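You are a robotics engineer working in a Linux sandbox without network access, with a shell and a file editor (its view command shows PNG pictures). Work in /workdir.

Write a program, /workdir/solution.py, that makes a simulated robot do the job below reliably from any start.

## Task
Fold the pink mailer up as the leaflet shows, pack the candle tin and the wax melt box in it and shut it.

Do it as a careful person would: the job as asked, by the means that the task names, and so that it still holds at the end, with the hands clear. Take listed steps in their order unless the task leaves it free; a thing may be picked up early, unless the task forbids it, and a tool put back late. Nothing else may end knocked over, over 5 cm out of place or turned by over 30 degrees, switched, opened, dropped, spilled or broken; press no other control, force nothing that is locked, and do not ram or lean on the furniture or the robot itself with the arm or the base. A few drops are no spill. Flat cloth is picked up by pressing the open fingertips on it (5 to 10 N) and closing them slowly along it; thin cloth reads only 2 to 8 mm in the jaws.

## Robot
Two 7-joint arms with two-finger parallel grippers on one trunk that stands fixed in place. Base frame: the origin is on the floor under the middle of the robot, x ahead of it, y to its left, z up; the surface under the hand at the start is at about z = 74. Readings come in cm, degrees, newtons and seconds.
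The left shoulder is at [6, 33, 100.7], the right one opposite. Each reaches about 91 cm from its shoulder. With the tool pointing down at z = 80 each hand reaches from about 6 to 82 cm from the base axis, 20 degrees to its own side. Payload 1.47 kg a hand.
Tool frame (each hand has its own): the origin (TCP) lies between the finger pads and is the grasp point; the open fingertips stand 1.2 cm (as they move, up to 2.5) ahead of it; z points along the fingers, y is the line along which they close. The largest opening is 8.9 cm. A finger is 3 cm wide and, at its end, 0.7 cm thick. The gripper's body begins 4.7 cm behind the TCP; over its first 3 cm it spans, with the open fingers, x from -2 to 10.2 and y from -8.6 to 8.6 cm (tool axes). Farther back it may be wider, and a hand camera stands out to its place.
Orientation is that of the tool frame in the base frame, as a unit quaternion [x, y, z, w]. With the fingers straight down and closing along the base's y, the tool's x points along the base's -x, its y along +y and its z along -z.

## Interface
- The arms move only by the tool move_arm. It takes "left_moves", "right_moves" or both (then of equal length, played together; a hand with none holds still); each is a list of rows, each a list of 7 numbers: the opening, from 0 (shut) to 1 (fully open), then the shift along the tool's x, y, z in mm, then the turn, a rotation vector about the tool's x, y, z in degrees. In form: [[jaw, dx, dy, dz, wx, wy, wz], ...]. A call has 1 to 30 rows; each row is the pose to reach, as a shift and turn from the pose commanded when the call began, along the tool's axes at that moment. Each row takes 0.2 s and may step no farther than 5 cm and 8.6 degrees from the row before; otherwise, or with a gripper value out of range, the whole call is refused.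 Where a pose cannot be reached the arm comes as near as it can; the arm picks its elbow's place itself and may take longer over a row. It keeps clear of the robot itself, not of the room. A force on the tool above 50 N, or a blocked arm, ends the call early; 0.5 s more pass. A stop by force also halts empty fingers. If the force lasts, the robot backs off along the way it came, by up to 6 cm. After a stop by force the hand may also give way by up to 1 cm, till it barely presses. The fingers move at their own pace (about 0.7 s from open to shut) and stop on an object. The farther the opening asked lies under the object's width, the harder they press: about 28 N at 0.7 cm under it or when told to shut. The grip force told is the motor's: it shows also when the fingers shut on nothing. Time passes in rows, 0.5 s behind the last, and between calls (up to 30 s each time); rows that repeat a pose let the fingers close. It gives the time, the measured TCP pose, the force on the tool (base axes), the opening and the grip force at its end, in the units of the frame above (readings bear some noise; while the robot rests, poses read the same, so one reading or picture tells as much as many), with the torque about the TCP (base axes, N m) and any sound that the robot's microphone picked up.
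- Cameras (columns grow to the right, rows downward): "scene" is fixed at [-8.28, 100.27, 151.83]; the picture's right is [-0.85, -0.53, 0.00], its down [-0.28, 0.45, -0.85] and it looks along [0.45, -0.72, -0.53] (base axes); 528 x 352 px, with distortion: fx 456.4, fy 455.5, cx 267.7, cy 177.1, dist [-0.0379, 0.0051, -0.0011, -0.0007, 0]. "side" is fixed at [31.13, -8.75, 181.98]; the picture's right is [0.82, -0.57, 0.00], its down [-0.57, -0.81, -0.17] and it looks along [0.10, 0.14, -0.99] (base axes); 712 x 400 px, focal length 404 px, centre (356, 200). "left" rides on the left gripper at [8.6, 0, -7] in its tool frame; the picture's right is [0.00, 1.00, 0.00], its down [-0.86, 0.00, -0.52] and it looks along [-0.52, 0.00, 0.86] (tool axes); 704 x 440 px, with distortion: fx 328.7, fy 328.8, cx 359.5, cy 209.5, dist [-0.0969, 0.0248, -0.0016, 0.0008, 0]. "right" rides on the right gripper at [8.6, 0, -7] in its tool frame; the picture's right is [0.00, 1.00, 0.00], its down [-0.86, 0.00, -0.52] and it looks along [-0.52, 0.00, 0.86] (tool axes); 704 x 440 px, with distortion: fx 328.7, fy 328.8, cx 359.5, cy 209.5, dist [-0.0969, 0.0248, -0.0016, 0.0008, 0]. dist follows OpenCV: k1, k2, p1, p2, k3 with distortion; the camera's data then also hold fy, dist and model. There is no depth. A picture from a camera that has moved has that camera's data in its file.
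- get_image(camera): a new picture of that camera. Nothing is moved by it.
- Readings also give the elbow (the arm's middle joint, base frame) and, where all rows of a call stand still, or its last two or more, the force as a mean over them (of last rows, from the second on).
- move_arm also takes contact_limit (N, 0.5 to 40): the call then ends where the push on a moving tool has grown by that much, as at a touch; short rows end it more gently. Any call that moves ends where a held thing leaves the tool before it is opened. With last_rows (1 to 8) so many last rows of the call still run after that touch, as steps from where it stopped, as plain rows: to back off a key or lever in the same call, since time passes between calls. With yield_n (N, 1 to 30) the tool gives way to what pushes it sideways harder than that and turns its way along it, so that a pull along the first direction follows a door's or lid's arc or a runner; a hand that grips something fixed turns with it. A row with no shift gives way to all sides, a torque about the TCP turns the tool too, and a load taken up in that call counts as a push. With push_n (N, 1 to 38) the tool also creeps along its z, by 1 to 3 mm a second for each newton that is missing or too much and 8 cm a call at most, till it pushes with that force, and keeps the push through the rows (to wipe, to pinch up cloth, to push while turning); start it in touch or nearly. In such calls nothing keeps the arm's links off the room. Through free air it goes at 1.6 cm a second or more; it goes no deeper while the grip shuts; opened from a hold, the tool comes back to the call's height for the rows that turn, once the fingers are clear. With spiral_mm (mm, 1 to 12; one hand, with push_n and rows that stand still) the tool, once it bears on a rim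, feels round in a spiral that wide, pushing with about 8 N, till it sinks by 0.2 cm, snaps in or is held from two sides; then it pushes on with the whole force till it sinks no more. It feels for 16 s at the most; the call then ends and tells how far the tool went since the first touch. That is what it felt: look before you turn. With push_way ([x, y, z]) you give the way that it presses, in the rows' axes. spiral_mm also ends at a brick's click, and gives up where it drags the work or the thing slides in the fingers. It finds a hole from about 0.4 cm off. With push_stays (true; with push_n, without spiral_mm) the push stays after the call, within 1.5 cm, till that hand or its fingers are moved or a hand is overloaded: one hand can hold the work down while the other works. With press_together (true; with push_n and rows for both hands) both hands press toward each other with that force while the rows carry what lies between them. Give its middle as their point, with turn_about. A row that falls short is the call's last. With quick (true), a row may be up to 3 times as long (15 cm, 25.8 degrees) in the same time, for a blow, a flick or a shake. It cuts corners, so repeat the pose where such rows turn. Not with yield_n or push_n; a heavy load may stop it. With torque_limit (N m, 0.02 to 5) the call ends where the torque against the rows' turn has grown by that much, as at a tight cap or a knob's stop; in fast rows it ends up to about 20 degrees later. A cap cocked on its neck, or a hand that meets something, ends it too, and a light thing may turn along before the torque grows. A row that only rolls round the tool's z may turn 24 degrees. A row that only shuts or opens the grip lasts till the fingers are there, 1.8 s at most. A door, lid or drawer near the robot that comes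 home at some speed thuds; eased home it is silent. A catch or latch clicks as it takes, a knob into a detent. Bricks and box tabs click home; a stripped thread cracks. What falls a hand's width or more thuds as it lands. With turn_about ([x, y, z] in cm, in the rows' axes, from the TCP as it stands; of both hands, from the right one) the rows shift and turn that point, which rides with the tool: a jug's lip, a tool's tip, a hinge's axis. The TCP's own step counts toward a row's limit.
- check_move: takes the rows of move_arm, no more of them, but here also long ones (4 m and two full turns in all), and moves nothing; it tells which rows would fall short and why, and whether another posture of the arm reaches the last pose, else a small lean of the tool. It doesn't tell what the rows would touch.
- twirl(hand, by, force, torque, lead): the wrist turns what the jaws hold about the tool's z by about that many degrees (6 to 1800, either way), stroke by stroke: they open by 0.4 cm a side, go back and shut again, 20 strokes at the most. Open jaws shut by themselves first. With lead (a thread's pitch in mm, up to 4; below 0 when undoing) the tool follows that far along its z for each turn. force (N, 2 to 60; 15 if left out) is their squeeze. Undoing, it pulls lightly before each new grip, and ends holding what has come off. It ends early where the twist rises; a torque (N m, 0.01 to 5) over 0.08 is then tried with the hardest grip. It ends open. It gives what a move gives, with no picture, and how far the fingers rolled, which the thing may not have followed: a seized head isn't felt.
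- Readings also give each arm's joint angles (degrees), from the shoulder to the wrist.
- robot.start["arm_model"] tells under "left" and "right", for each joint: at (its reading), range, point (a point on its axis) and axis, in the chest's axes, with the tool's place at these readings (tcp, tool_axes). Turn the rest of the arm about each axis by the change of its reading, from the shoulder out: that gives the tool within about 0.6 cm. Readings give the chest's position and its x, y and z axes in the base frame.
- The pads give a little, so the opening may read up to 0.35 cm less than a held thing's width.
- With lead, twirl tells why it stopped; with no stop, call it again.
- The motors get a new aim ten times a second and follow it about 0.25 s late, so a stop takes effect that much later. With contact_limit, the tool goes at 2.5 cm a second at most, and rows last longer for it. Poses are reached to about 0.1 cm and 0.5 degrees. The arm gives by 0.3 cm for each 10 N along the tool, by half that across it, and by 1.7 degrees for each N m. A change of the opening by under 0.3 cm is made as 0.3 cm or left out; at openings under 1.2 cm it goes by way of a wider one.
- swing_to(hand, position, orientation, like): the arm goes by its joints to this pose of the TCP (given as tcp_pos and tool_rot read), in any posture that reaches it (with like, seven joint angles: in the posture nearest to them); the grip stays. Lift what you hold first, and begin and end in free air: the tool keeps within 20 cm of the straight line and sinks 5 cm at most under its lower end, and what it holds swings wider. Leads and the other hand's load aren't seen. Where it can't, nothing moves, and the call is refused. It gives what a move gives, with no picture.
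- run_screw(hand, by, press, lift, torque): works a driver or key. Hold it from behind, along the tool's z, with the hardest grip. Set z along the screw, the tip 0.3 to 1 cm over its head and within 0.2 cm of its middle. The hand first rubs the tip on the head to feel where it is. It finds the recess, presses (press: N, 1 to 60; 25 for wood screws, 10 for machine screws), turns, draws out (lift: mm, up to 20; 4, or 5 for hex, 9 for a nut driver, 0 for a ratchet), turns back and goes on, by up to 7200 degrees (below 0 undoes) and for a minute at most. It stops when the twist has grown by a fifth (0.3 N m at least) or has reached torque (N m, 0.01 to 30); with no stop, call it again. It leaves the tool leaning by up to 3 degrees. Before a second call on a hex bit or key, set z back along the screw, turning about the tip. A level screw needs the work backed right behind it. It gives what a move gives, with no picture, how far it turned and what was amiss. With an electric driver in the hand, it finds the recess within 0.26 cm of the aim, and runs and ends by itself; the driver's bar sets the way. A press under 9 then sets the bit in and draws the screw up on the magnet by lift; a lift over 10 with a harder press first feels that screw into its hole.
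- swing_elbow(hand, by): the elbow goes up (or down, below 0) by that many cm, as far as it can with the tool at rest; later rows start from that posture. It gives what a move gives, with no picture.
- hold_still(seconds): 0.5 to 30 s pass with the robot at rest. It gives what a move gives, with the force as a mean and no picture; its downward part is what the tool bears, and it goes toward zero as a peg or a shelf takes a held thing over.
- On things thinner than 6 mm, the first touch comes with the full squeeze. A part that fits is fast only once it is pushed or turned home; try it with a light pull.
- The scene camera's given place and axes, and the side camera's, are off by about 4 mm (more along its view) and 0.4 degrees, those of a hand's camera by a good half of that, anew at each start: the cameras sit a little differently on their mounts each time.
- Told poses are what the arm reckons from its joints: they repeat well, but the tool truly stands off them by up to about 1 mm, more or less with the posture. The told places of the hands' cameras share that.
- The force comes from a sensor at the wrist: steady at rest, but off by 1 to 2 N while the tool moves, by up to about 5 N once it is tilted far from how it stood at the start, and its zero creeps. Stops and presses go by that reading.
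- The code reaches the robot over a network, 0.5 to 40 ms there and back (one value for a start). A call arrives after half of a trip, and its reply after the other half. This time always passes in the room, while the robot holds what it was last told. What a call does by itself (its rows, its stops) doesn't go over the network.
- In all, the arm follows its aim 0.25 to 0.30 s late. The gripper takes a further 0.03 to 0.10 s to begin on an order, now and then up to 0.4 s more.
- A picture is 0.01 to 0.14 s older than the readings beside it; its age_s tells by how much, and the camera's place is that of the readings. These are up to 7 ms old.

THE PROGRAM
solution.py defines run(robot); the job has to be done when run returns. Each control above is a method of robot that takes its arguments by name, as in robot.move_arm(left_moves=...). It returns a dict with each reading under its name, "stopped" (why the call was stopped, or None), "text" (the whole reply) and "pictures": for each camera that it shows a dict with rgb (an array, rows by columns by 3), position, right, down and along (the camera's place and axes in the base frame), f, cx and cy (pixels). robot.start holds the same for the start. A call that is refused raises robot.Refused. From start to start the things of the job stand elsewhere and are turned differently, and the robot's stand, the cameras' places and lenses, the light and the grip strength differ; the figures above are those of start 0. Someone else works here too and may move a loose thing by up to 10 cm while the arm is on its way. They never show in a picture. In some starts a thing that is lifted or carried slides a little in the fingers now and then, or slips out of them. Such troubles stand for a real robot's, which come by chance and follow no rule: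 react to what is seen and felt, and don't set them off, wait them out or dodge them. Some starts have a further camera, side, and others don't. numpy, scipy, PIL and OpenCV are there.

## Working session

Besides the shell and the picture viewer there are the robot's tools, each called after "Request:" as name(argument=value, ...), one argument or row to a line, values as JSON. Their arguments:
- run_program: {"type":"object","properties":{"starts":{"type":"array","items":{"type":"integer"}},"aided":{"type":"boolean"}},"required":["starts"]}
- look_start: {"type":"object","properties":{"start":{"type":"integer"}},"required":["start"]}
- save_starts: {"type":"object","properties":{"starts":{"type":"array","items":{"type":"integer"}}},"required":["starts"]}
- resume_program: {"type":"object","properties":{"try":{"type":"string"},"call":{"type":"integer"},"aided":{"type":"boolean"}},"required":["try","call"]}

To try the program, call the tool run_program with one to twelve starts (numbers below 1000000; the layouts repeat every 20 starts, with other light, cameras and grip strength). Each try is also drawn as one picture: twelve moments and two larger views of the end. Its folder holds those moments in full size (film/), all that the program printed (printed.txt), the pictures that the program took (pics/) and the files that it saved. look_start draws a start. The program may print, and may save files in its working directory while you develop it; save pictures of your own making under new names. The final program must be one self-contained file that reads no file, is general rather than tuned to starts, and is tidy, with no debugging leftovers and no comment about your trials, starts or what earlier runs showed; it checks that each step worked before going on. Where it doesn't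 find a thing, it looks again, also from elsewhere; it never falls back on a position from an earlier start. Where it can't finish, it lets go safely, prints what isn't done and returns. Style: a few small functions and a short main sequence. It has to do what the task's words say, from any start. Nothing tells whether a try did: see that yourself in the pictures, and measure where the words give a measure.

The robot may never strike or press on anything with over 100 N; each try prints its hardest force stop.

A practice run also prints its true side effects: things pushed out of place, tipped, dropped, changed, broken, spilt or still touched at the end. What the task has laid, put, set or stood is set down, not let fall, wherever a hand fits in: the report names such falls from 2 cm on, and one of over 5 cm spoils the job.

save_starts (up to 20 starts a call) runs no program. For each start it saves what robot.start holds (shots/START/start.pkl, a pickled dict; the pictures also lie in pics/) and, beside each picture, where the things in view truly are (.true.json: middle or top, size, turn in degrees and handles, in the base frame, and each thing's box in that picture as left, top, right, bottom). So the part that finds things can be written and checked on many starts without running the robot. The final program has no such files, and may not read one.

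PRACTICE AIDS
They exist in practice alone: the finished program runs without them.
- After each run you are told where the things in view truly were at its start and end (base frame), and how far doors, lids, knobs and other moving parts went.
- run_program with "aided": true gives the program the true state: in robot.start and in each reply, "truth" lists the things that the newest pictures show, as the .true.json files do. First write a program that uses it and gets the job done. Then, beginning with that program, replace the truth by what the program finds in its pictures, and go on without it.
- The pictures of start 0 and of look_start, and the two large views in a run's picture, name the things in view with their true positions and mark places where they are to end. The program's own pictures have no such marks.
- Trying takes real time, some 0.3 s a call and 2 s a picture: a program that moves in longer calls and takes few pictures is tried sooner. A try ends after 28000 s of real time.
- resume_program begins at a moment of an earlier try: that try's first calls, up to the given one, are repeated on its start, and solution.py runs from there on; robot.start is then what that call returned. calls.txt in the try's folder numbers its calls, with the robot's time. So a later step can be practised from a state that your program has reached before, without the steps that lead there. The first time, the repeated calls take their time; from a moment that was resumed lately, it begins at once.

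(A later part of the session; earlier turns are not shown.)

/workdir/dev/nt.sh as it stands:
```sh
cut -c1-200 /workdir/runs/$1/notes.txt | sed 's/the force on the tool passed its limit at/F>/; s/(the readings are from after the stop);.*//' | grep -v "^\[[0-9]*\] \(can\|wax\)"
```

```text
truly, at the start (base frame, cm): pink mailer middle [34.8, 12.0, 74.1], turned -102.0 degrees; candle tin middle [42.7, -19.0, 75.3], turned -169.0 degrees; pink mailer inside top [35.2, 11.9, 74.3], turned -102.0 degrees; wax melt box middle [35.8, -30.7, 75.0], turned -170.0 degrees; pink mailer back wall middle [43.7, 10.1, 74.1], turned to -0.0 degrees (shut 90.0, open 0.0); pink mailer left back ear middle [45.9, 21.4, 74.1], turned to 0.0 degrees (shut 90.0, open 0.0); pink mailer lid middle [52.4, 8.2, 74.1], turned to -0.0 degrees (shut 90.0, open 0.0); pink mailer left lid wing middle [54.6, 18.8, 74.1], turned to 0.0 degrees (shut 90.0, open 0.0); pink mailer left outer wall middle [37.5, 24.5, 74.1], turned to -0.0 degrees (shut 90.0, open 0.0); pink mailer left wall top middle [38.2, 28.2, 74.1], turned to 0.0 degrees (shut 90.0, open 0.0); pink mailer right back ear middle [41.1, -1.1, 74.1], turned to 0.0 degrees (shut 90.0, open 0.0); pink mailer left inner wall middle [39.0, 31.9, 74.1], turned to 0.0 degrees (shut 90.0, open 0.0); pink mailer front wall middle [25.9, 13.9, 74.1], turned to 0.0 degrees (shut 90.0, open 0.0); pink mailer right inner wall middle [30.5, -7.8, 74.1], turned to 0.0 degrees (shut 90.0, open 0.0); pink mailer right lid wing middle [50.1, -2.3, 74.1], turned to 0.0 degrees (shut 90.0, open 0.0); pink mailer left front ear middle [28.4, 25.2, 74.1], turned to -0.0 degrees (shut 90.0, open 0.0)
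truly, at the end (base frame, cm): pink mailer middle [41.8, 11.9, 74.1], turned -90.0 degrees; candle tin middle [44.1, 17.3, 75.6], turned -51.0 degrees; pink mailer inside top [42.2, 11.9, 74.3], turned -90.0 degrees; wax melt box middle [41.4, 11.4, 75.3], turned 0.0 degrees; pink mailer left wall top middle [41.8, 20.9, 81.1], turned to 83.8 degrees (shut 90.0, open 0.0); pink mailer right wall top middle [41.8, 2.9, 81.1], turned to 84.8 degrees (shut 90.0, open 0.0); pink mailer left lid wing middle [41.8, 20.1, 78.5], turned to 89.1 degrees (shut 90.0, open 0.0); pink mailer left outer wall middle [41.8, 21.2, 77.6], turned to 89.6 degrees (shut 90.0, open 0.0); pink mailer right lid wing middle [41.9, 3.9, 78.5], turned to 93.7 degrees (shut 90.0, open 0.0); pink mailer right outer wall middle [41.8, 2.5, 77.6], turned to 89.6 degrees (shut 90.0, open 0.0); pink mailer left inner wall middle [41.8, 20.5, 77.7], turned to 95.6 degrees (shut 90.0, open 0.0); pink mailer left front ear middle [38.6, 20.9, 77.5], turned to 89.5 degrees (shut 90.0, open 0.0); pink mailer right front ear middle [38.6, 2.9, 77.5], turned to 89.5 degrees (shut 90.0, open 0.0); pink mailer right inner wall middle [41.8, 3.2, 77.7], turned to 94.6 degrees (shut 90.0, open 0.0); pink mailer left back ear middle [44.9, 20.9, 77.4], turned to 89.5 degrees (shut 90.0, open 0.0); pink mailer right back ear middle [44.9, 2.9, 77.4], turned to 89.5 degrees (shut 90.0, open 0.0)
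truly, parts that move: pink mailer back wall turns from 90 (shut) to 0 (open) degrees: -0 at the start, -0 to 136.5 on the way, 90.1 at the end; pink mailer left back ear turns from 90 (shut) to 0 (open) degrees: 0 at the start, -1.2 to 147.7 on the way, 89.5 at the end; pink mailer lid turns from 90 (shut) to 0 (open) degrees: -0 at the start, -1.5 to 89.2 on the way, 89.2 at the end; pink mailer left lid wing turns from 90 (shut) to 0 (open) degrees: 0 at the start, -1.4 to 158.7 on the way, 89.1 at the end; pink mailer left outer wall turns from 90 (shut) to 0 (open) degrees: -0 at the start, -0.1 to 90.4 on the way, 89.6 at the end; pink mailer left wall top turns from 90 (shut) to 0 (open) degrees: 0 at the start, -0.7 to 85.5 on the way, 83.8 at the end; pink mailer right back ear turns from 90 (shut) to 0 (open) degrees: 0 at the start, -2.7 to 138.9 on the way, 89.5 at the end; pink mailer left inner wall turns from 90 (shut) to 0 (open) degrees: 0 at the start, 0 to 137.9 on the way, 95.6 at the end
The mailer is folded, packed and shut.

start 69: the program ran to its end; ended at 843 s after 342 calls; force stops 0; side effects: none; picture: runs/070_start69/film.png
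truly, at the start (base frame, cm): pink mailer middle [39.6, 17.5, 74.1], turned -87.0 degrees; candle tin middle [43.9, -16.3, 75.3], turned 21.0 degrees; pink mailer inside top [40.0, 17.5, 74.3], turned -87.0 degrees; wax melt box middle [65.0, -4.6, 75.0], turned -135.0 degrees; pink mailer back wall middle [48.7, 18.0, 74.1], turned to -0.0 degrees (shut 90.0, open 0.0); pink mailer left back ear middle [47.9, 29.5, 74.1], turned to 0.0 degrees (shut 90.0, open 0.0); pink mailer left lid wing middle [57.0, 29.2, 74.1], turned to 0.0 degrees (shut 90.0, open 0.0); pink mailer lid middle [57.6, 18.5, 74.1], turned to -0.0 degrees (shut 90.0, open 0.0); pink mailer left outer wall middle [38.9, 30.2, 74.1], turned to -0.0 degrees (shut 90.0, open 0.0); pink mailer left wall top middle [38.7, 34.0, 74.1], turned to 0.0 degrees (shut 90.0, open 0.0); pink mailer left inner wall middle [38.5, 37.7, 74.1], turned to 0.0 degrees (shut 90.0, open 0.0); pink mailer right back ear middle [49.2, 6.5, 74.1], turned to 0.0 degrees (shut 90.0, open 0.0); pink mailer left front ear middle [30.0, 28.5, 74.1], turned to -0.0 degrees (shut 90.0, open 0.0); pink mailer front wall middle [30.5, 17.0, 74.1], turned to 0.0 degrees (shut 90.0, open 0.0); pink mailer tuck flap middle [66.2, 18.9, 74.1], turned to -0.0 degrees (shut 90.0, open 0.0); pink mailer right lid wing middle [58.2, 7.7, 74.1], turned to 0.0 degrees (shut 90.0, open 0.0)
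truly, at the end (base frame, cm): pink mailer middle [41.4, 12.1, 74.1], turned -89.0 degrees; candle tin middle [44.1, 17.5, 75.6], turned 130.0 degrees; pink mailer inside top [41.8, 12.1, 74.3], turned -89.0 degrees; wax melt box middle [40.9, 11.5, 75.3], turned 1.0 degrees; pink mailer left wall top middle [41.3, 21.1, 81.1], turned to 80.5 degrees (shut 90.0, open 0.0); pink mailer right wall top middle [41.5, 3.1, 81.1], turned to 85.9 degrees (shut 90.0, open 0.0); pink mailer left lid wing middle [41.4, 20.3, 78.4], turned to 90.1 degrees (shut 90.0, open 0.0); pink mailer left outer wall middle [41.3, 21.5, 77.6], turned to 89.7 degrees (shut 90.0, open 0.0); pink mailer right lid wing middle [41.5, 4.1, 78.4], turned to 94.8 degrees (shut 90.0, open 0.0); pink mailer right outer wall middle [41.5, 2.8, 77.6], turned to 89.6 degrees (shut 90.0, open 0.0); pink mailer left inner wall middle [41.3, 20.7, 77.8], turned to 98.8 degrees (shut 90.0, open 0.0); pink mailer left front ear middle [38.1, 21.1, 77.5], turned to 89.5 degrees (shut 90.0, open 0.0); pink mailer right front ear middle [38.3, 3.1, 77.5], turned to 89.5 degrees (shut 90.0, open 0.0); pink mailer right inner wall middle [41.5, 3.5, 77.7], turned to 93.5 degrees (shut 90.0, open 0.0); pink mailer left back ear middle [44.4, 21.1, 77.4], turned to 89.5 degrees (shut 90.0, open 0.0); pink mailer right back ear middle [44.5, 3.1, 77.4], turned to 89.5 degrees (shut 90.0, open 0.0)
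truly, parts that move: pink mailer back wall turns from 90 (shut) to 0 (open) degrees: -0 at the start, -0 to 135.3 on the way, 90 at the end; pink mailer left back ear turns from 90 (shut) to 0 (open) degrees: 0 at the start, -1.4 to 150.1 on the way, 89.5 at the end; pink mailer left lid wing turns from 90 (shut) to 0 (open) degrees: 0 at the start, -1.5 to 160.6 on the way, 90.1 at the end; pink mailer lid turns from 90 (shut) to 0 (open) degrees: -0 at the start, -1.4 to 89.6 on the way, 89.6 at the end; pink mailer left outer wall turns from 90 (shut) to 0 (open) degrees: -0 at the start, -0.1 to 90.4 on the way, 89.7 at the end; pink mailer left wall top turns from 90 (shut) to 0 (open) degrees: 0 at the start, -0.8 to 82.1 on the way, 80.5 at the end; pink mailer left inner wall turns from 90 (shut) to 0 (open) degrees: 0 at the start, 0 to 121.9 on the way, 98.8 at the end; pink mailer right back ear turns from 90 (shut) to 0 (open) degrees: 0 at the start, -1.1 to 137.7 on the way, 89.5 at the end
The mailer is folded, packed and shut.

start 75: the program ran to its end; ended at 827 s after 327 calls; force stops 1, the hardest at 50 N; side effects: none; picture: runs/070_start75/film.png
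truly, at the start (base frame, cm): pink mailer middle [53.4, 21.4, 74.1], turned -86.0 degrees; candle tin middle [53.7, -14.2, 75.3], turned -74.0 degrees; pink mailer inside top [53.8, 21.4, 74.3], turned -86.0 degrees; wax melt box middle [66.2, -24.4, 75.0], turned 98.0 degrees; grooved post middle [50.1, -49.0, 80.8], turned -90.0 degrees; grooved post middle [54.6, -49.0, 80.8], turned -90.0 degrees; blue glass pane middle [52.8, -80.0, 79.6], turned -90.0 degrees; grooved post middle [59.1, -49.0, 80.8], turned -90.0 degrees; lantern foot middle [61.9, -63.0, 75.8], turned -90.0 degrees; pink mailer front wall middle [44.4, 20.7, 74.1], turned to 0.0 degrees (shut 90.0, open 0.0); grooved post middle [63.6, -49.0, 80.8], turned -90.0 degrees; pane holder middle [54.9, -80.0, 75.2], turned -90.0 degrees; post holder middle [56.9, -49.0, 75.2], turned -90.0 degrees; pink mailer right front ear middle [45.4, 9.2, 74.1], turned to -0.0 degrees (shut 90.0, open 0.0); pink mailer left front ear middle [43.6, 32.2, 74.1], turned to -0.0 degrees (shut 90.0, open 0.0); pink mailer right outer wall middle [54.4, 8.6, 74.1], turned to -0.0 degrees (shut 90.0, open 0.0)
truly, at the end (base frame, cm): pink mailer middle [46.4, 12.2, 74.1], turned -88.0 degrees; candle tin middle [48.7, 17.6, 75.6], turned 41.0 degrees; pink mailer inside top [46.8, 12.2, 74.3], turned -88.0 degrees; wax melt box middle [45.7, 11.7, 75.3], turned -178.0 degrees; pink mailer left wall top middle [46.1, 21.2, 81.1], turned to 84.4 degrees (shut 90.0, open 0.0); pink mailer right wall top middle [46.7, 3.2, 81.1], turned to 77.8 degrees (shut 90.0, open 0.0); pink mailer left lid wing middle [46.3, 20.4, 78.4], turned to 90.1 degrees (shut 90.0, open 0.0); pink mailer left outer wall middle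 [46.1, 21.6, 77.6], turned to 89.6 degrees (shut 90.0, open 0.0); pink mailer right lid wing middle [46.7, 4.2, 78.4], turned to 93.2 degrees (shut 90.0, open 0.0); pink mailer right outer wall middle [46.7, 2.9, 77.6], turned to 89.7 degrees (shut 90.0, open 0.0); pink mailer left inner wall middle [46.1, 20.9, 77.7], turned to 95.0 degrees (shut 90.0, open 0.0); pink mailer right inner wall middle [46.7, 3.6, 77.8], turned to 101.5 degrees (shut 90.0, open 0.0); pink mailer right front ear middle [43.5, 3.1, 77.5], turned to 89.5 degrees (shut 90.0, open 0.0); pink mailer left back ear middle [49.2, 21.3, 77.4], turned to 89.5 degrees (shut 90.0, open 0.0); pink mailer right back ear middle [49.7, 3.3, 77.4], turned to 89.5 degrees (shut 90.0, open 0.0); pink mailer lid middle [46.4, 12.2, 80.9], turned to 90.2 degrees (shut 90.0, open 0.0)
truly, parts that move: pink mailer front wall turns from 90 (shut) to 0 (open) degrees: 0 at the start, 0 to 136 on the way, 89.3 at the end; pink mailer right front ear turns from 90 (shut) to 0 (open) degrees: -0 at the start, -2.8 to 139.5 on the way, 89.5 at the end; pink mailer left front ear turns from 90 (shut) to 0 (open) degrees: -0 at the start, -2.8 to 149.3 on the way, 89.5 at the end; pink mailer right outer wall turns from 90 (shut) to 0 (open) degrees: -0 at the start, -1.6 to 90.4 on the way, 89.7 at the end; pink mailer left wall top turns from 90 (shut) to 0 (open) degrees: 0 at the start, -1 to 86 on the way, 84.4 at the end; pink mailer left outer wall turns from 90 (shut) to 0 (open) degrees: -0 at the start, -0.1 to 90.4 on the way, 89.6 at the end; pink mailer left inner wall turns from 90 (shut) to 0 (open) degrees: 0 at the start, 0 to 121 on the way, 95 at the end; pink mailer right inner wall turns from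 90 (shut) to 0 (open) degrees: 0 at the start, 0 to 122.2 on the way, 101.5 at the end
Setback: stopped in row 8 (left hand): the force on the tool passed its limit at 50 N (the readings are from after the stop); the commanded pose is now the measured one
The mailer is folded, packed and shut.

start 77: the program ran to its end; ended at 843 s after 342 calls; force stops 0; side effects: none; picture: runs/070_start77/film.png
truly, at the start (base frame, cm): pink mailer middle [41.7, 15.8, 74.1], turned -60.0 degrees; candle tin middle [46.8, -12.0, 75.3], turned 165.0 degrees; pink mailer inside top [42.0, 16.0, 74.3], turned -60.0 degrees; wax melt box middle [61.0, -11.0, 75.0], turned 42.0 degrees; pink mailer left lid wing middle [52.1, 34.0, 74.1], turned to 0.0 degrees (shut 90.0, open 0.0); pink mailer lid middle [57.4, 24.7, 74.1], turned to -0.0 degrees (shut 90.0, open 0.0); pink mailer tuck flap middle [64.8, 28.9, 74.1], turned to -0.0 degrees (shut 90.0, open 0.0); pink mailer left back ear middle [43.8, 30.2, 74.1], turned to 0.0 degrees (shut 90.0, open 0.0); pink mailer back wall middle [49.6, 20.3, 74.1], turned to -0.0 degrees (shut 90.0, open 0.0); pink mailer right lid wing middle [62.7, 15.3, 74.1], turned to 0.0 degrees (shut 90.0, open 0.0); red pillar candle middle [40.9, -34.0, 77.5], turned 90.0 degrees; pink mailer left outer wall middle [35.4, 26.9, 74.1], turned to -0.0 degrees (shut 90.0, open 0.0); pink mailer right inner wall middle [51.7, -1.9, 74.1], turned to 0.0 degrees (shut 90.0, open 0.0); pink mailer left wall top middle [33.5, 30.2, 74.1], turned to 0.0 degrees (shut 90.0, open 0.0); pink mailer right front ear middle [39.6, 1.4, 74.1], turned to -0.0 degrees (shut 90.0, open 0.0); pink mailer right wall top middle [49.9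, 1.4, 74.1], turned to 0.0 degrees (shut 90.0, open 0.0)
truly, at the end (base frame, cm): pink mailer middle [41.4, 12.0, 74.1], turned -89.0 degrees; candle tin middle [43.9, 17.3, 75.6], turned -78.0 degrees; pink mailer inside top [41.8, 12.0, 74.3], turned -89.0 degrees; wax melt box middle [40.9, 11.4, 75.3], turned 1.0 degrees; pink mailer left wall top middle [41.2, 21.0, 81.1], turned to 83.0 degrees (shut 90.0, open 0.0); pink mailer right wall top middle [41.6, 3.0, 81.1], turned to 82.0 degrees (shut 90.0, open 0.0); pink mailer left lid wing middle [41.3, 20.1, 78.4], turned to 91.7 degrees (shut 90.0, open 0.0); pink mailer right lid wing middle [41.7, 3.9, 78.4], turned to 91.8 degrees (shut 90.0, open 0.0); pink mailer left outer wall middle [41.2, 21.4, 77.6], turned to 89.6 degrees (shut 90.0, open 0.0); pink mailer right outer wall middle [41.6, 2.7, 77.6], turned to 89.6 degrees (shut 90.0, open 0.0); pink mailer left inner wall middle [41.2, 20.7, 77.7], turned to 96.4 degrees (shut 90.0, open 0.0); pink mailer right inner wall middle [41.6, 3.4, 77.7], turned to 97.3 degrees (shut 90.0, open 0.0); pink mailer left front ear middle [38.0, 21.0, 77.5], turned to 89.5 degrees (shut 90.0, open 0.0); pink mailer right front ear middle [38.4, 2.9, 77.5], turned to 89.5 degrees (shut 90.0, open 0.0); pink mailer left back ear middle [44.3, 21.1, 77.4], turned to 89.5 degrees (shut 90.0, open 0.0); pink mailer right back ear middle [44.6, 3.1, 77.4], turned to 89.5 degrees (shut 90.0, open 0.0)
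truly, parts that move: pink mailer left lid wing turns from 90 (shut) to 0 (open) degrees: 0 at the start, -2.6 to 158.2 on the way, 91.7 at the end; pink mailer lid turns from 90 (shut) to 0 (open) degrees: -0 at the start, -3.2 to 90.1 on the way, 90.1 at the end; pink mailer tuck flap turns from 90 (shut) to 0 (open) degrees: -0 at the start, -37.3 to 112.5 on the way, 89.6 at the end; pink mailer left back ear turns from 90 (shut) to 0 (open) degrees: 0 at the start, -1.3 to 148.7 on the way, 89.5 at the end; pink mailer back wall turns from 90 (shut) to 0 (open) degrees: -0 at the start, -0 to 136 on the way, 89.7 at the end; pink mailer right lid wing turns from 90 (shut) to 0 (open) degrees: 0 at the start, 0 to 157.5 on the way, 91.8 at the end; pink mailer left outer wall turns from 90 (shut) to 0 (open) degrees: -0 at the start, -0.1 to 90.4 on the way, 89.6 at the end; pink mailer right inner wall turns from 90 (shut) to 0 (open) degrees: 0 at the start, 0 to 125 on the way, 97.3 at the end
The mailer is folded, packed and shut.
```

```bash
cd /workdir && ls && wc -l src/*.py && sh dev/nt.sh 070_start41 && sh dev/nt.sh 070_start75
```

```text
dev
pics
runs
shots
solution.py
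src
src_055
src_065
start0
v
  234 src/a_arms.py
  273 src/b_eyes.py
  385 src/c_skills.py
  367 src/d_main.py
 1259 total
[12] == 0 done t=16 edge 24.80
[50] (37.1,20.8,31.8) e(-0.0,0.0,-0.2)
[50] == 1 done t=85 
[56] (37.1,13.9,12.3) e(-0.1,-0.1,-0.4)
[62] (36.0,11.5,0.9) e(-0.1,-0.0,-0.6)
[75] (36.1,11.5,1.2) e(-0.1,-0.0,-0.2) FW=80/79
[83] (39.5,11.9,-0.9) e(-0.1,-0.1,-0.3)
[83] == 2 done t=163 
[88] prise stopped in row 6 (left hand): F> 50 N 
[88] Setback: stopped in row 6 (left hand): F> 50 N 
[93] (39.5,11.4,-1.9) e(-0.1,-0.1,-0.1) LIW=0/1
[104] (39.1,10.8,-1.9) e(-0.1,-0.0,-0.4) LIW=17/15
[116] (39.1,11.1,-2.1) e(-0.0,-0.0,-0.6) RIW=20/19
[116] == 3 done t=235 
[128] (38.8,11.2,-2.8) e(-0.0,-0.1,-0.1)
[140] (38.1,11.4,-3.1) e(-0.1,-0.1,-0.2)
[153] (37.4,11.6,-3.3) e(-0.1,-0.1,-0.5)
[169] (36.8,11.7,-2.0) e(-0.1,-0.1,0.2) lid=1/2 TF=4/4
[169] == 4 done t=385 
[177] (41.5,11.9,-0.4) e(-0.1,-0.0,-0.3)
[193] (41.5,12.0,-0.3) e(0.0,-0.1,-0.5) LFE=89/80 LBE=87/84
[208] (41.5,12.0,0.0) e(-0.1,-0.1,-0.5) LFE=89/83 RFE=80/83 RBE=78/77
[208] == 5 done t=506 
[234] push heard: click, click
[240] (41.6,12.0,-1.1) e(-0.0,-0.0,-0.2) LFE=90/81 ROW=90/90
[254] push heard: click, click
[262] (41.6,12.1,-1.4) e(0.0,-0.1,-0.4) LOW=90/89 LWT=86/90
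[262] == 6 done t=623 
[279] (41.6,12.1,-1.4) e(0.1,-0.1,-0.5) LWT=86/90
[288] (41.6,12.1,-1.4) e(0.1,-0.1,-0.5) LWT=86/90
[308] (41.6,12.1,-1.4) e(0.1,-0.1,-0.5) LWT=86/90
[316] (41.6,12.1,-1.4) e(0.1,-0.1,-0.5) LWT=86/90
[316] == 7 done t=745 
[327] (41.6,12.0,-1.2) e(0.1,-0.1,-0.5) TF=56/57 LWT=86/90
[336] (41.6,12.0,-1.9) e(0.0,-0.0,-0.0) LWT=85/90 LIW=94/90 RLW=94/94
[347] (41.6,12.0,-1.7) e(-0.0,-0.1,-0.1) LWT=85/90 LIW=94/90 LLW=93/93
[347] == 8 done t=838 
[360] (41.6,12.0,-1.7) e(-0.1,-0.1,-0.2) LWT=85/90 LIW=95/90
[360] == 9 done t=875 
[360] The mailer is folded, packed and shut.
[12] == 0 done t=20 edge 39.95
[34] (53.4,21.4,4.2) e(0.1,-0.0,0.1)
[34] == 1 done t=60 
[37] drag stopped in row 8 (left hand): F> 50 N 
[37] Setback: stopped in row 8 (left hand): F> 50 N 
[41] (52.6,17.8,2.8) e(0.0,0.0,-0.3)
[47] (51.0,12.1,0.9) e(0.0,-0.0,-0.3)
[60] (51.1,12.0,1.9) e(0.0,-0.0,-0.3) FW=80/79
[68] (41.9,16.7,0.0) e(-0.0,-0.0,-0.0)
[68] == 2 done t=138 
[79] (41.8,16.2,0.0) e(0.0,0.1,-0.1) LIW=18/16
[91] (41.9,16.7,-0.2) e(-0.0,0.0,-0.3) RIW=18/20
[91] == 3 done t=195 
[103] (41.5,16.7,-0.7) e(-0.0,0.1,0.1)
[115] (40.9,16.7,-0.7) e(0.0,0.1,0.1)
[127] (40.2,16.7,-0.7) e(0.1,0.0,0.1)
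[143] (39.9,16.7,0.0) e(-0.0,0.1,-0.1) lid=1/3 TF=2/-1
[143] == 4 done t=343 
[151] (46.4,12.0,0.0) e(-0.0,-0.0,0.2)
[167] (46.3,12.0,0.3) e(0.0,-0.0,0.1) LFE=87/81 LBE=87/83
[182] (46.3,12.0,0.8) e(0.0,0.0,-0.3) LFE=87/81 LBE=87/82 RFE=80/77 RBE=80/78
[182] == 5 done t=465 
[202] push heard: click, click
[208] (46.3,12.2,1.1) e(0.0,-0.0,0.0) LFE=86/79 LBE=86/90 ROW=90/89 RWT=79/90 RIW=100/90
[222] push heard: click, click
[230] (46.3,12.2,1.2) e(0.0,0.0,0.1) LOW=90/89 LWT=85/90 LIW=94/90 RWT=78/90 RIW=101/90
[230] == 6 done t=574 
[247] (46.3,12.2,1.2) e(0.1,0.1,0.1) LWT=85/90 LIW=94/90 RWT=78/90 RIW=101/90
[256] (46.3,12.2,1.2) e(0.1,0.0,0.0) LWT=85/90 LIW=94/90 RWT=78/90 RIW=101/90
[276] (46.3,12.2,1.2) e(0.1,0.0,0.0) LWT=85/90 LIW=94/90 RWT=78/90 RIW=101/90
[283] (46.3,12.2,1.2) e(0.1,0.0,0.1) LWT=85/90 LIW=94/90 RWT=78/90 RIW=101/90
[283] == 7 done t=698 
[294] (46.4,12.2,2.1) e(0.1,0.0,-0.3) TF=55/54 LWT=85/90 LIW=94/90 RWT=78/90 RIW=101/90
[303] (46.4,12.2,1.7) e(0.1,0.0,-0.2) LWT=85/90 LIW=94/90 RWT=78/90 RIW=101/90 RLW=93/90
[314] (46.4,12.2,1.9) e(0.1,-0.0,-0.2) LWT=85/90 LIW=95/90 LLW=95/96 RWT=78/90 RIW=101/90
[314] == 8 done t=790 
[327] (46.4,12.2,1.9) e(-0.0,0.0,-0.1) LWT=84/90 LIW=95/90 LLW=90/96 RWT=78/90 RIW=102/90
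[327] == 9 done t=827 
[327] The mailer is folded, packed and shut.
```

```bash
cd /workdir && cat src/a_arms.py src/b_eyes.py
```

```text
"""Folds the pink mailer, packs the candle tin and the wax melt box in it and shuts it.

Lengths are in cm, angles in degrees, forces in N. In the mailer's own frame u runs from the
front wall toward the lid, v to the left and h up. Card springs back, so every crease is bent
past its final angle. After each step the hand cameras measure the mailer anew.
"""
import re
from contextlib import suppress
from functools import partial
from typing import Callable, NamedTuple

import cv2
import numpy as np
from scipy.ndimage import map_coordinates
from scipy.optimize import least_squares
from scipy.spatial.transform import Rotation

X, Y, Z = np.eye(3)
SIDE = {'left': 1, 'right': -1}
OTHER = {'left': 'right', 'right': 'left'}
TABLE = 74.0
OPEN = 8.88


class Trouble(Exception):
    """A step did not go as planned."""


# ---------------------------------------------------------------- geometry

def sin(angle):
    return np.sin(np.radians(angle))


def cos(angle):
    return np.cos(np.radians(angle))


def rot(axis, angle):
    return Rotation.from_rotvec(np.radians(angle) * np.asarray(axis, float)).as_matrix()


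def turn_between(a, b):
    """Rotation vector from orientation a to b, in a's axes."""
    return np.degrees(Rotation.from_matrix(a.T @ b).as_rotvec())


def tool(yaw, lean_u=0.0, lean_v=0.0):
    """Fingers down, the camera toward -u at yaw 0, the wrist leaning toward +u and +v."""
    return rot(Y, lean_u) @ rot(X, -lean_v) @ rot(Z, yaw) @ np.diag([-1.0, 1.0, -1.0])


def ray(angle):
    """Direction of a flap that lay along -u and has been raised by angle."""
    return np.array([-cos(angle), 0, sin(angle)])


class Frame:
    """An upright frame on the table; called with (u, v, h) it gives that point in base axes."""

    def __init__(self, x, y, yaw):
        self.x, self.y, self.yaw = x, y, yaw
        self.R = rot(Z, yaw)
        self.u, self.v = self.R @ X, self.R @ Y

    def __call__(self, u, v, h=0.0):
        return np.array([self.x, self.y, TABLE]) + self.R @ [u, v, h]

    def local(self, point):
        return (point - self(0, 0)) @ self.R

    def sub(self, u, v, yaw):
        return Frame(*self(u, v)[:2], self.yaw + yaw)


class Pose(NamedTuple):
    """A hand's TCP, its orientation and the gap between its jaws."""
    p: np.ndarray
    R: np.ndarray
    gap: float

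    def by(self, shift):
        return self._replace(p=self.p + shift)

    def jaws(self, gap):
        return self._replace(gap=gap)

    def about(self, point, axis, angle):
        turn = rot(axis, angle)
        return Pose(point + turn @ (self.p - point), turn @ self.R, self.gap)


def tip_length(gap):
    return np.interp(gap, np.linspace(0, OPEN, 9), [2.44, 2.5, 2.51, 2.46, 2.36, 2.21, 2.0, 1.68, 1.22])


def tip_at(point, R, gap, finger=0, x=0.0, back=0.0):
    """Pose with a finger's pad (+1 or -1; 0 is between them) at point, `back` behind its tip."""
    return Pose(point - R @ [x, finger * gap / 2, tip_length(gap) - back], R, gap)


def tip_on(point, push, R, gap, finger=0, x=0.0):
    """Pose whose finger (0: either) just touches the plane through point that faces `push`."""
    corners = np.array([(a, s * (gap / 2 + out), -back) for a in (-1.55, 1.55)
                        for s in ((finger,) if finger else (1, -1))
                        for out, back in ((0, 0), (0.7, 0), (1.3, 0.8))])
    middle = np.array([x, finger * (gap / 2 + 0.35), 0])
    ahead = ((corners - middle) @ R.T @ push).max()
    return Pose(point - R @ (middle + tip_length(gap) * Z) - ahead * push, R, gap)


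# ---------------------------------------------------------------- arms

def rows_between(a, b, step):
    """How many rows the way from pose a to pose b needs. Short ways go slower, lest the hand overshoot."""
    way, turn = np.linalg.norm(b.p - a.p), np.linalg.norm(turn_between(a.R, b.R))
    return int(np.ceil(max(1, way / step, min(way / 2.2, 4), turn / 8.3) - 1e-6))


def blend(a, b, t):
    return Pose(a.p + t * (b.p - a.p), a.R @ rot(turn_between(a.R, b.R), t), a.gap + t * (b.gap - a.gap))


class Arms:
    """Moves the hands through poses given in base axes."""

    def __init__(self, robot):
        self.robot, self.last, self.pressing, self.clicks = robot, robot.start, set(), 0
        self.pose = {h: self.measured(h, self.opening(h)) for h in SIDE}

    def call(self, control, **arguments):
        try:
            self.last = control(**arguments)
        except self.robot.Refused as refusal:
            raise Trouble(refusal) from None
        self.clicks += self.last['text'].count('click')

    def measured(self, hand, gap):
        return Pose(np.array(self.last[hand + '_tcp_pos'], float),
                    Rotation.from_quat(self.last[hand + '_tool_rot']).as_matrix(), gap)

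    def force(self, hand):
        return np.array(self.last.get(hand + '_mean force', self.last[hand + '_force']))

    def moment(self, hand):
        return np.array(self.last[hand + '_moment'])

    def opening(self, hand):
        return self.last[hand + '_opening']

    def grip(self, hand):
        return self.last[hand + '_grasp_force']

    def joints(self, hand):
        return self.last[hand + '_joint angles']

    def wait(self, seconds):
        self.call(self.robot.hold_still, seconds=seconds)

    def picture(self, camera):
        return self.robot.get_image(camera=camera)['pictures'][camera]

    def swing(self, hand, goal, like):
        self.call(self.robot.swing_to, hand=hand, position=goal.p.tolist(), like=[float(q) for q in like],
                  orientation=Rotation.from_matrix(goal.R).as_quat().tolist())
        self.pose[hand] = self.measured(hand, self.pose[hand].gap)

    def go(self, hand, *poses, **options):
        return self.move({hand: poses}, **options)

    def move(self, paths, step=4.5, holding=False, **options):
        """Plays the hands' paths together. True if a touch, or the loss of what is held, ended them."""
        rows = {h: [self.pose[h]] for h in paths}
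        for goals in zip(*paths.values()):
            starts = [rows[h][-1] for h in paths]
            count = max(rows_between(a, b, step) for a, b in zip(starts, goals))
            for h, a, b in zip(paths, starts, goals):
                rows[h] += [blend(a, b, (k + 1) / count) for k in range(count)]
                rows[h] += [b] * 2 * (count > 3)        # the arm needs a moment to settle after a long way
        rows = {h: poses[1:] for h, poses in rows.items()}
        while any(rows.values()):
            why = self.send({h: poses[:30] for h, poses in rows.items()}, options)
            if 'held thing' in why and not holding:
                done = int(re.search(r'row (\d+)', self.last['text']).group(1)) - 1
                return self.move({h: poses[done:] for h, poses in rows.items()}, step, **options)
            if 'held thing' in why or 'as was asked' in why:
                return True
            if why:
                raise Trouble(why)
            rows = {h: poses[30:] for h, poses in rows.items()}
        return False

    def send(self, rows, options):
        """One call of move_arm; keeps track of the poses that the robot now holds."""
        moves = {h + '_moves': [[float(np.clip(q.gap / OPEN, 0, 1)),
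                                 *(10 * (q.p - self.pose[h].p) @ self.pose[h].R).tolist(),
                                 *turn_between(self.pose[h].R, q.R).tolist()] for q in poses]
                 for h, poses in rows.items()}
        self.call(self.robot.move_arm, **moves, **options)
        why = self.last['stopped'] or ''
        for h in SIDE if why else rows:
            asked = rows[h][-1] if h in rows else self.pose[h]
            got, load = self.measured(h, asked.gap), np.linalg.norm(self.force(h))
            off, skew = np.linalg.norm(got.p - asked.p), np.linalg.norm(turn_between(asked.R, got.R))
            crept = 'push_n' in options or h in self.pressing
            self.pose[h] = got if why or crept or (load < 2.5 and (off > 0.15 or skew > 0.7)) else asked
            if 'push_n' in options:
                self.pressing.add(h)
            elif load < 2.5 or why:
                self.pressing.discard(h)
            if not (why or crept) and (off > 1 + 0.1 * load or skew > 4):
                why = f'the {h} hand fell short'
        return why

    def feel(self, hand, shift, force=4):
        """Moves slowly until the hand touches something. True if it did."""
        return self.go(hand, self.pose[hand].by(shift), step=0.2, contact_limit=force)

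    def bear(self, hand, force, reach=2.0):
        """Lowers the hand onto what is under it. Gives the touch pose and the shift that presses with force."""
        if not self.feel(hand, -reach * Z, 5):
            raise Trouble(f'nothing under the {hand} hand')
        touch, before = self.pose[hand], self.force(hand)[2]
        self.go(hand, *[touch.by(-0.6 * Z)] * 3)
        f = self.force(hand)
        depth = 0.6 + (force - f[2]) / np.clip((f[2] - before) / 0.6, 10, 30)
        aside = f * [1, 1, 0] / max(f[2], 5) * force / 16
        return touch, aside * min(1, 0.5 / (np.linalg.norm(aside) + 1e-9)) - depth * Z

    def press(self, hand, force):
        touch, shift = self.bear(hand, force)
        self.go(hand, *[touch.by(shift)] * 2)


# ---------------------------------------------------------------- the mailer's shape

def blank():
    """Each panel's parent, a point on its crease, the crease's axis and its outline when flat."""
    def strip(u0, u1, v0, v1):
        return [(u0, v0), (u1, v0), (u1, v1), (u0, v1)]

    tuck = [(23.51, 7.75), (27.8, 7.75), (28.8, 7.5), (29.5, 6.8), (29.75, 5.8)]
    ear = [(5.95, 9), (12.3, 9), (12.1, 11.8), (10.7, 14.2), (5.95, 14.2)]
    wing = [(12.8, 8.2), (22.8, 8.2), (20.8, 14.2), (17.45, 14.2), (14.7, 11.9), (13.75, 10.75), (13.1, 9.5)]
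    inner = [(-5.4, 16.91), (5.4, 16.91), (5.05, 23.65), (-5.05, 23.65)]
    panels = {'base': (None, (0, 0), Y, strip(-5.65, 5.65, -9.33, 9.33)),
              'front wall': ('base', (-5.65, 0), Y, strip(-12.5, -5.65, -9, 9)),
              'back wall': ('base', (5.65, 0), -Y, strip(5.65, 12.55, -9, 9)),
              'lid': ('back wall', (12.55, 0), -Y, strip(12.55, 23.51, -8.2, 8.2)),
              'tuck flap': ('lid', (23.51, 0), -Y, tuck + [(u, -v) for u, v in tuck[::-1]])}
    for side, s in SIDE.items():
        for name, parent, crease, outline in (
                ('front ear', 'front wall', 9, [(-u, v) for u, v in ear]),
                ('back ear', 'back wall', 9, ear),
                ('outer wall', 'base', 9.33, strip(-5.8, 5.8, 9.33, 16.23)),
                ('wall top', side + ' outer wall', 16.23, strip(-5.45, 5.45, 16.23, 16.91)),
                ('inner wall', side + ' wall top', 16.91, inner),
                ('lid wing', 'lid', 8.2, wing)):
            panels[f'{side} {name}'] = parent, (0, s * crease), s * X, [(u, s * v) for u, v in outline]
    return {name: (parent, np.array([*crease, 0.15]), axis, dotted(outline))
            for name, (parent, crease, axis, outline) in panels.items()}


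def dotted(outline):
    corners = np.array([(u, v, 0.15) for u, v in outline])
    return np.vstack([np.linspace(a, b, int(np.linalg.norm(b - a)) + 1, endpoint=False)
                      for a, b in zip(corners, np.roll(corners, -1, 0))])


PANELS = blank()
PLACE = ['x', 'y', 'yaw']


def shape(state):
    """The panels' outlines and normals, for a state that holds the mailer's place and its creases' angles."""
    placed = {None: (rot(Z, state['yaw']), np.array([state['x'], state['y'], TABLE]))}
    panels = []
    for name, (parent, crease, axis, outline) in PANELS.items():
        R, t = placed[parent]
        if state.get(name):
            fold = rot(axis, state[name])
            R, t = R @ fold, t + R @ (crease - fold @ crease)
        placed[name] = R, t
        panels.append((outline @ R.T + t, R[:, 2]))
    return panels


# ---------------------------------------------------------------- pictures

class View:
    """A picture, its camera and its colours. error is the camera's shift and turn on its mount."""

    def __init__(self, picture, error=np.zeros(6)):
        self.camera, self.error = picture, error
        self.colours = np.log(cv2.GaussianBlur(picture['rgb'].astype(np.float32), (0, 0), 0.8) + 4)
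        red, green, blue = cv2.split(self.colours)
        self.red, self.gold, self.purple = red, green - 2 * blue, green - blue < -0.22
        reddish = (red > np.log(42)) & ((red - green > 0.22) | (red > np.log(252)))
        self.pink = reddish & (red + blue - 2 * green > 0.11) & (green - blue > -0.15)
        self.dark = (red < np.log(np.where(self.purple, 42, 66))) & ~self.pink      # mostly the fingers
        self.weight = np.where(self.pink, 1, np.where(self.dark, -0.1, -0.7)).astype(np.float32)
        self.depth = signed_distance(self.pink)

    def place(self):
        axes = np.array([self.camera[k] for k in ('right', 'down', 'along')], float).T
        return self.camera['position'] + axes @ self.error[:3], axes @ rot(self.error[3:], 1)

    def pixels(self, points):
        c, (eye, axes) = self.camera, self.place()
        seen = (points - eye) @ axes
        x, y = np.moveaxis(seen[..., :2] / np.maximum(seen[..., 2:], 0.5), -1, 0)
        k1, k2, p1, p2 = c.get('dist', [0] * 5)[:4]
        r2 = np.minimum(x * x + y * y, 3)
        gain = 1 + k1 * r2 + k2 * r2 * r2
        x, y = x * gain + 2 * p1 * x * y + p2 * (r2 + 2 * x * x), y * gain + p1 * (r2 + 2 * y * y) + 2 * p2 * x * y
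        return np.clip(np.stack([c['cx'] + c['f'] * x, c['cy'] + c.get('fy', c['f']) * y], -1), -2000, 2000)

    def sample(self, image, points, outside=np.nan):
        """The image's values where these points show."""
        return map_coordinates(image.astype(np.float32), np.moveaxis(self.pixels(points), -1, 0)[::-1],
                               order=1, cval=outside)

    def faces(self, panels):
        """Outlines of the panels' faces that look toward the camera."""
        eye = self.place()[0]
        return np.vstack([edge + 0.15 * normal * np.sign((eye - edge[0]) @ normal) for edge, normal in panels])

    def silhouette(self, panels):
        mask = np.zeros(self.pink.shape, np.uint8)
        corners = np.round(16 * self.pixels(self.faces(panels))).astype(np.int32)
        for outline in np.split(corners, np.cumsum([len(edge) for edge, _ in panels])[:-1]):
            cv2.fillPoly(mask, [outline], 1, shift=4)
        return mask


def signed_distance(mask):
    """Pixels from the mask's border, negative inside."""
    inside, outside = (cv2.distanceTransform(m.astype(np.uint8), cv2.DIST_L2, 5) for m in (mask, ~mask))
    return np.where(mask, 0.5 - inside, outside - 0.5)


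def climb(score, state, steps, halvings=4):
    """Pattern search for the state with the best score. Gives that score and the state."""
    best = score(state)
    for scale in 0.5 ** np.arange(halvings):
        before = None
        while before != best:
            before = best
            for key, step in steps.items():
                for sign in (1, -1):
                    trial = {**state, key: state.get(key, 0) + sign * scale * step}
                    value = score(trial)
                    if value > best + 3:
                        best, state = value, trial
    return best, state


def overlap(views):
    """Scores a state by the pink pixels that the mailer would cover in it, less the others."""
    def score(state):
        panels = shape(state)
        return sum(cv2.sumElems(view.weight * view.silhouette(panels))[0] for view in views)
    return score


def match(views, state):
    """The share of the mailer's silhouette that is pink."""
    masks = [(view, (view.silhouette(shape(state)) > 0) & ~view.dark) for view in views]
    return sum(view.pink[mask].sum() for view, mask in masks) / max(sum(mask.sum() for _, mask in masks), 3000)


def search(views, state):
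    """Looks for the mailer all over the table."""
    score = overlap(views)
    seeds = [{**state, 'x': x, 'y': y, 'yaw': yaw}
             for x in range(28, 62, 8) for y in range(-6, 34, 8) for yaw in (-45, -15, 15, 45)]
    fits = [climb(score, seed, {'x': 4, 'y': 4, 'yaw': 10}) for seed in sorted(seeds, key=score)[-4:]]
    return max(fits, key=lambda fit: fit[0])[1]


def refine(views, state, creases, cameras=()):
    """Fits the silhouette's border to the pink border. Each error in cameras is fitted too, in place."""
    keys = PLACE + list(creases)
    first = np.concatenate([[state.get(k, 0) for k in keys], *cameras])
    spread = np.array([5, 5, 10] + [1.5] * len(creases) + [0.25] * 6 * len(cameras))

    def unpack(values):
        for error, part in zip(cameras, values[len(keys):].reshape(-1, 6)):
            error[:] = part
        return {**state, **dict(zip(keys, values))}

    def misfit(values, chosen):
        panels = shape(unpack(values))
        gaps = [view.sample(view.depth, view.faces(panels)[seen], 30) for view, seen in zip(views, chosen)]
        return np.concatenate([*gaps, (values - first) / spread])

    values = first
    for scale in (4, 1.5, 0.7):
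        chosen = [border(view, shape(unpack(values))) for view in views]
        values = least_squares(misfit, values, lambda at, *args: slopes(misfit, at, spread / 100, *args),
                               (first - 4 * spread, first + 4 * spread), loss='cauchy', f_scale=scale,
                               max_nfev=12, args=(chosen,)).x
    return unpack(values)


def measure(views, before, expected, loose):
    """The mailer's state after a step that should have brought the expected changes."""
    score, steps = overlap(views), {'x': 2, 'y': 2, 'yaw': 4}

    def settle(state):
        for crease in sorted(set(expected) & loose):
            state = max(({**state, crease: a} for a in (expected[crease], *range(0, 130, 4))),
                        key=lambda trial: score(trial) - 2 * abs(trial[crease] - expected[crease]))
        return refine(views, climb(score, state, {**steps, **dict.fromkeys(sorted(loose), 4)})[1], sorted(loose))

    guesses = [{**before, **expected}] + [before] * bool(expected)
    state = settle(max((climb(score, guess, steps) for guess in guesses), key=lambda fit: fit[0])[1])
    if match(views, state) < 0.93:
        state = max([state] + [settle(search(views, guess)) for guess in guesses], key=score)
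    return state


def slopes(function, at, steps, *args):
    base = function(at, *args)
    return np.array([(function(at + shift, *args) - base) / shift.sum() for shift in np.diag(steps)]).T


def border(view, panels):
    """Which outline points lie on the silhouette's border, clear of the fingers."""
    points = view.faces(panels)
    solid = cv2.morphologyEx(view.silhouette(panels), cv2.MORPH_CLOSE, np.ones((5, 5), np.uint8))
    inside = view.sample(signed_distance(solid > 0), points)
    hidden = view.sample(cv2.blur(view.dark.astype(np.float32), (9, 9)), points)
    return (inside > -1.6) & (hidden < 0.3)


def table_edge(views):
    """x of the table's front edge: the strongest step from dark to light."""
    xs = np.arange(15, 50, 0.05)
    grid = np.stack(np.meshgrid(xs, np.arange(-12, 36, 1.0), [TABLE], indexing='ij'), -1)[:, :, 0]
    steps = np.hstack([view.sample(np.exp(view.red), grid + 0.15 * X) - view.sample(np.exp(view.red), grid - 0.15 * X)
                       for view in views])
    seen = np.isfinite(steps)
    return xs[np.argmax(np.where(seen, steps, 0).sum(1) / np.maximum(seen.sum(1), 20))]


def table_grid(height, step):
    return np.stack(np.meshgrid(np.arange(16, 86, step), np.arange(-48, 46, step), [TABLE + height]), -1)[:, :, 0]


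def clutter(view):
    """The table's points that the picture does not show to be bare: smooth and of the prevailing colour."""
    grid = table_grid(0, 1).reshape(-1, 3)
    contrast = cv2.morphologyEx(view.colours, cv2.MORPH_GRADIENT, np.ones((9, 9), np.uint8)).max(-1)
    odd = np.abs(view.colours - np.median(view.colours[~view.dark], axis=0)).max(-1)
    return grid[view.sample((contrast > 0.25) | (odd > 0.7) | view.pink, grid, 1) > 0.5]


class Sighting(Frame):
    """Where a thing lies, with u along it, and its width."""

    def __init__(self, x, y, yaw, width):
        super().__init__(x, y, yaw)
        self.width = width


def find_tin(view, floor):
    """The tin shows as a pale disc in a golden ring."""
    ring = np.array([(cos(a), sin(a), 0) for a in range(0, 360, 20)])
    gold = np.where(view.purple | view.dark, np.nan, view.gold)

    def rim(centres, inner, outer):
        steps = [view.sample(gold, centres[..., None, :] + r * ring) for r in (inner, outer)]
        return np.nan_to_num(steps[1] - steps[0])

    def sharpness(at):
        return 3000 * np.minimum(rim(np.array([at['x'], at['y'], TABLE + floor + 2.6]), 2.3, 2.65), 0.5).mean()

    grid = table_grid(floor + 2.6, 0.35)
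    near = np.linalg.norm(grid - view.place()[0], axis=-1) < 58
    grid = grid[near & (view.sample(view.red - view.pink, grid, 0) > np.log(70))]
    steps = np.sort(rim(grid, 1.75, 2.7), 1)
    scores = steps[:, 2] * (steps[:, 11] < 1.3)
    if scores.max(initial=0) < 0.21:
        return None
    x, y, _ = grid[scores.argmax()]
    return Sighting(**climb(sharpness, {'x': x, 'y': y}, {'x': 0.2, 'y': 0.2}, 3)[1], yaw=0, width=5.4)


def find_wax(view, floor):
    """The wax melt box shows as a purple cuboid that lies flat or, less likely, on its long edge."""
    def score(at):
        box, half, flat = Sighting(**at), at['width'] / 2, at['width'] > 3
        corners = np.array([box(u, v, floor + h) for u in (-3.6, 3.6) for v in (-half, half)
                            for h in (0, 2 if flat else 4.6)])
        outline = cv2.convexHull(np.round(16 * view.pixels(corners)).astype(np.int32))
        covered = cv2.fillConvexPoly(np.zeros(weight.shape, np.uint8), outline, 1, shift=4) > 0
        return weight[covered].sum() * (1 if flat else 0.93)

    grid, weight = table_grid(floor + 1.5, 0.4), np.where(view.purple, 1, np.where(view.dark, 0, -0.7))
    share = cv2.blur(view.sample(view.purple, grid, 0), (11, 11))
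    if share.max() < 0.4:
        return None
    x, y, _ = grid.reshape(-1, 3)[share.argmax()]
    fits = [climb(score, {'x': x, 'y': y, 'yaw': yaw, 'width': width}, {'x': 0.8, 'y': 0.8, 'yaw': 16}, 5)
            for yaw in (0, 60, 120) for width in (4.6, 2.0)]
    return Sighting(**max(fits, key=lambda fit: fit[0])[1])
```

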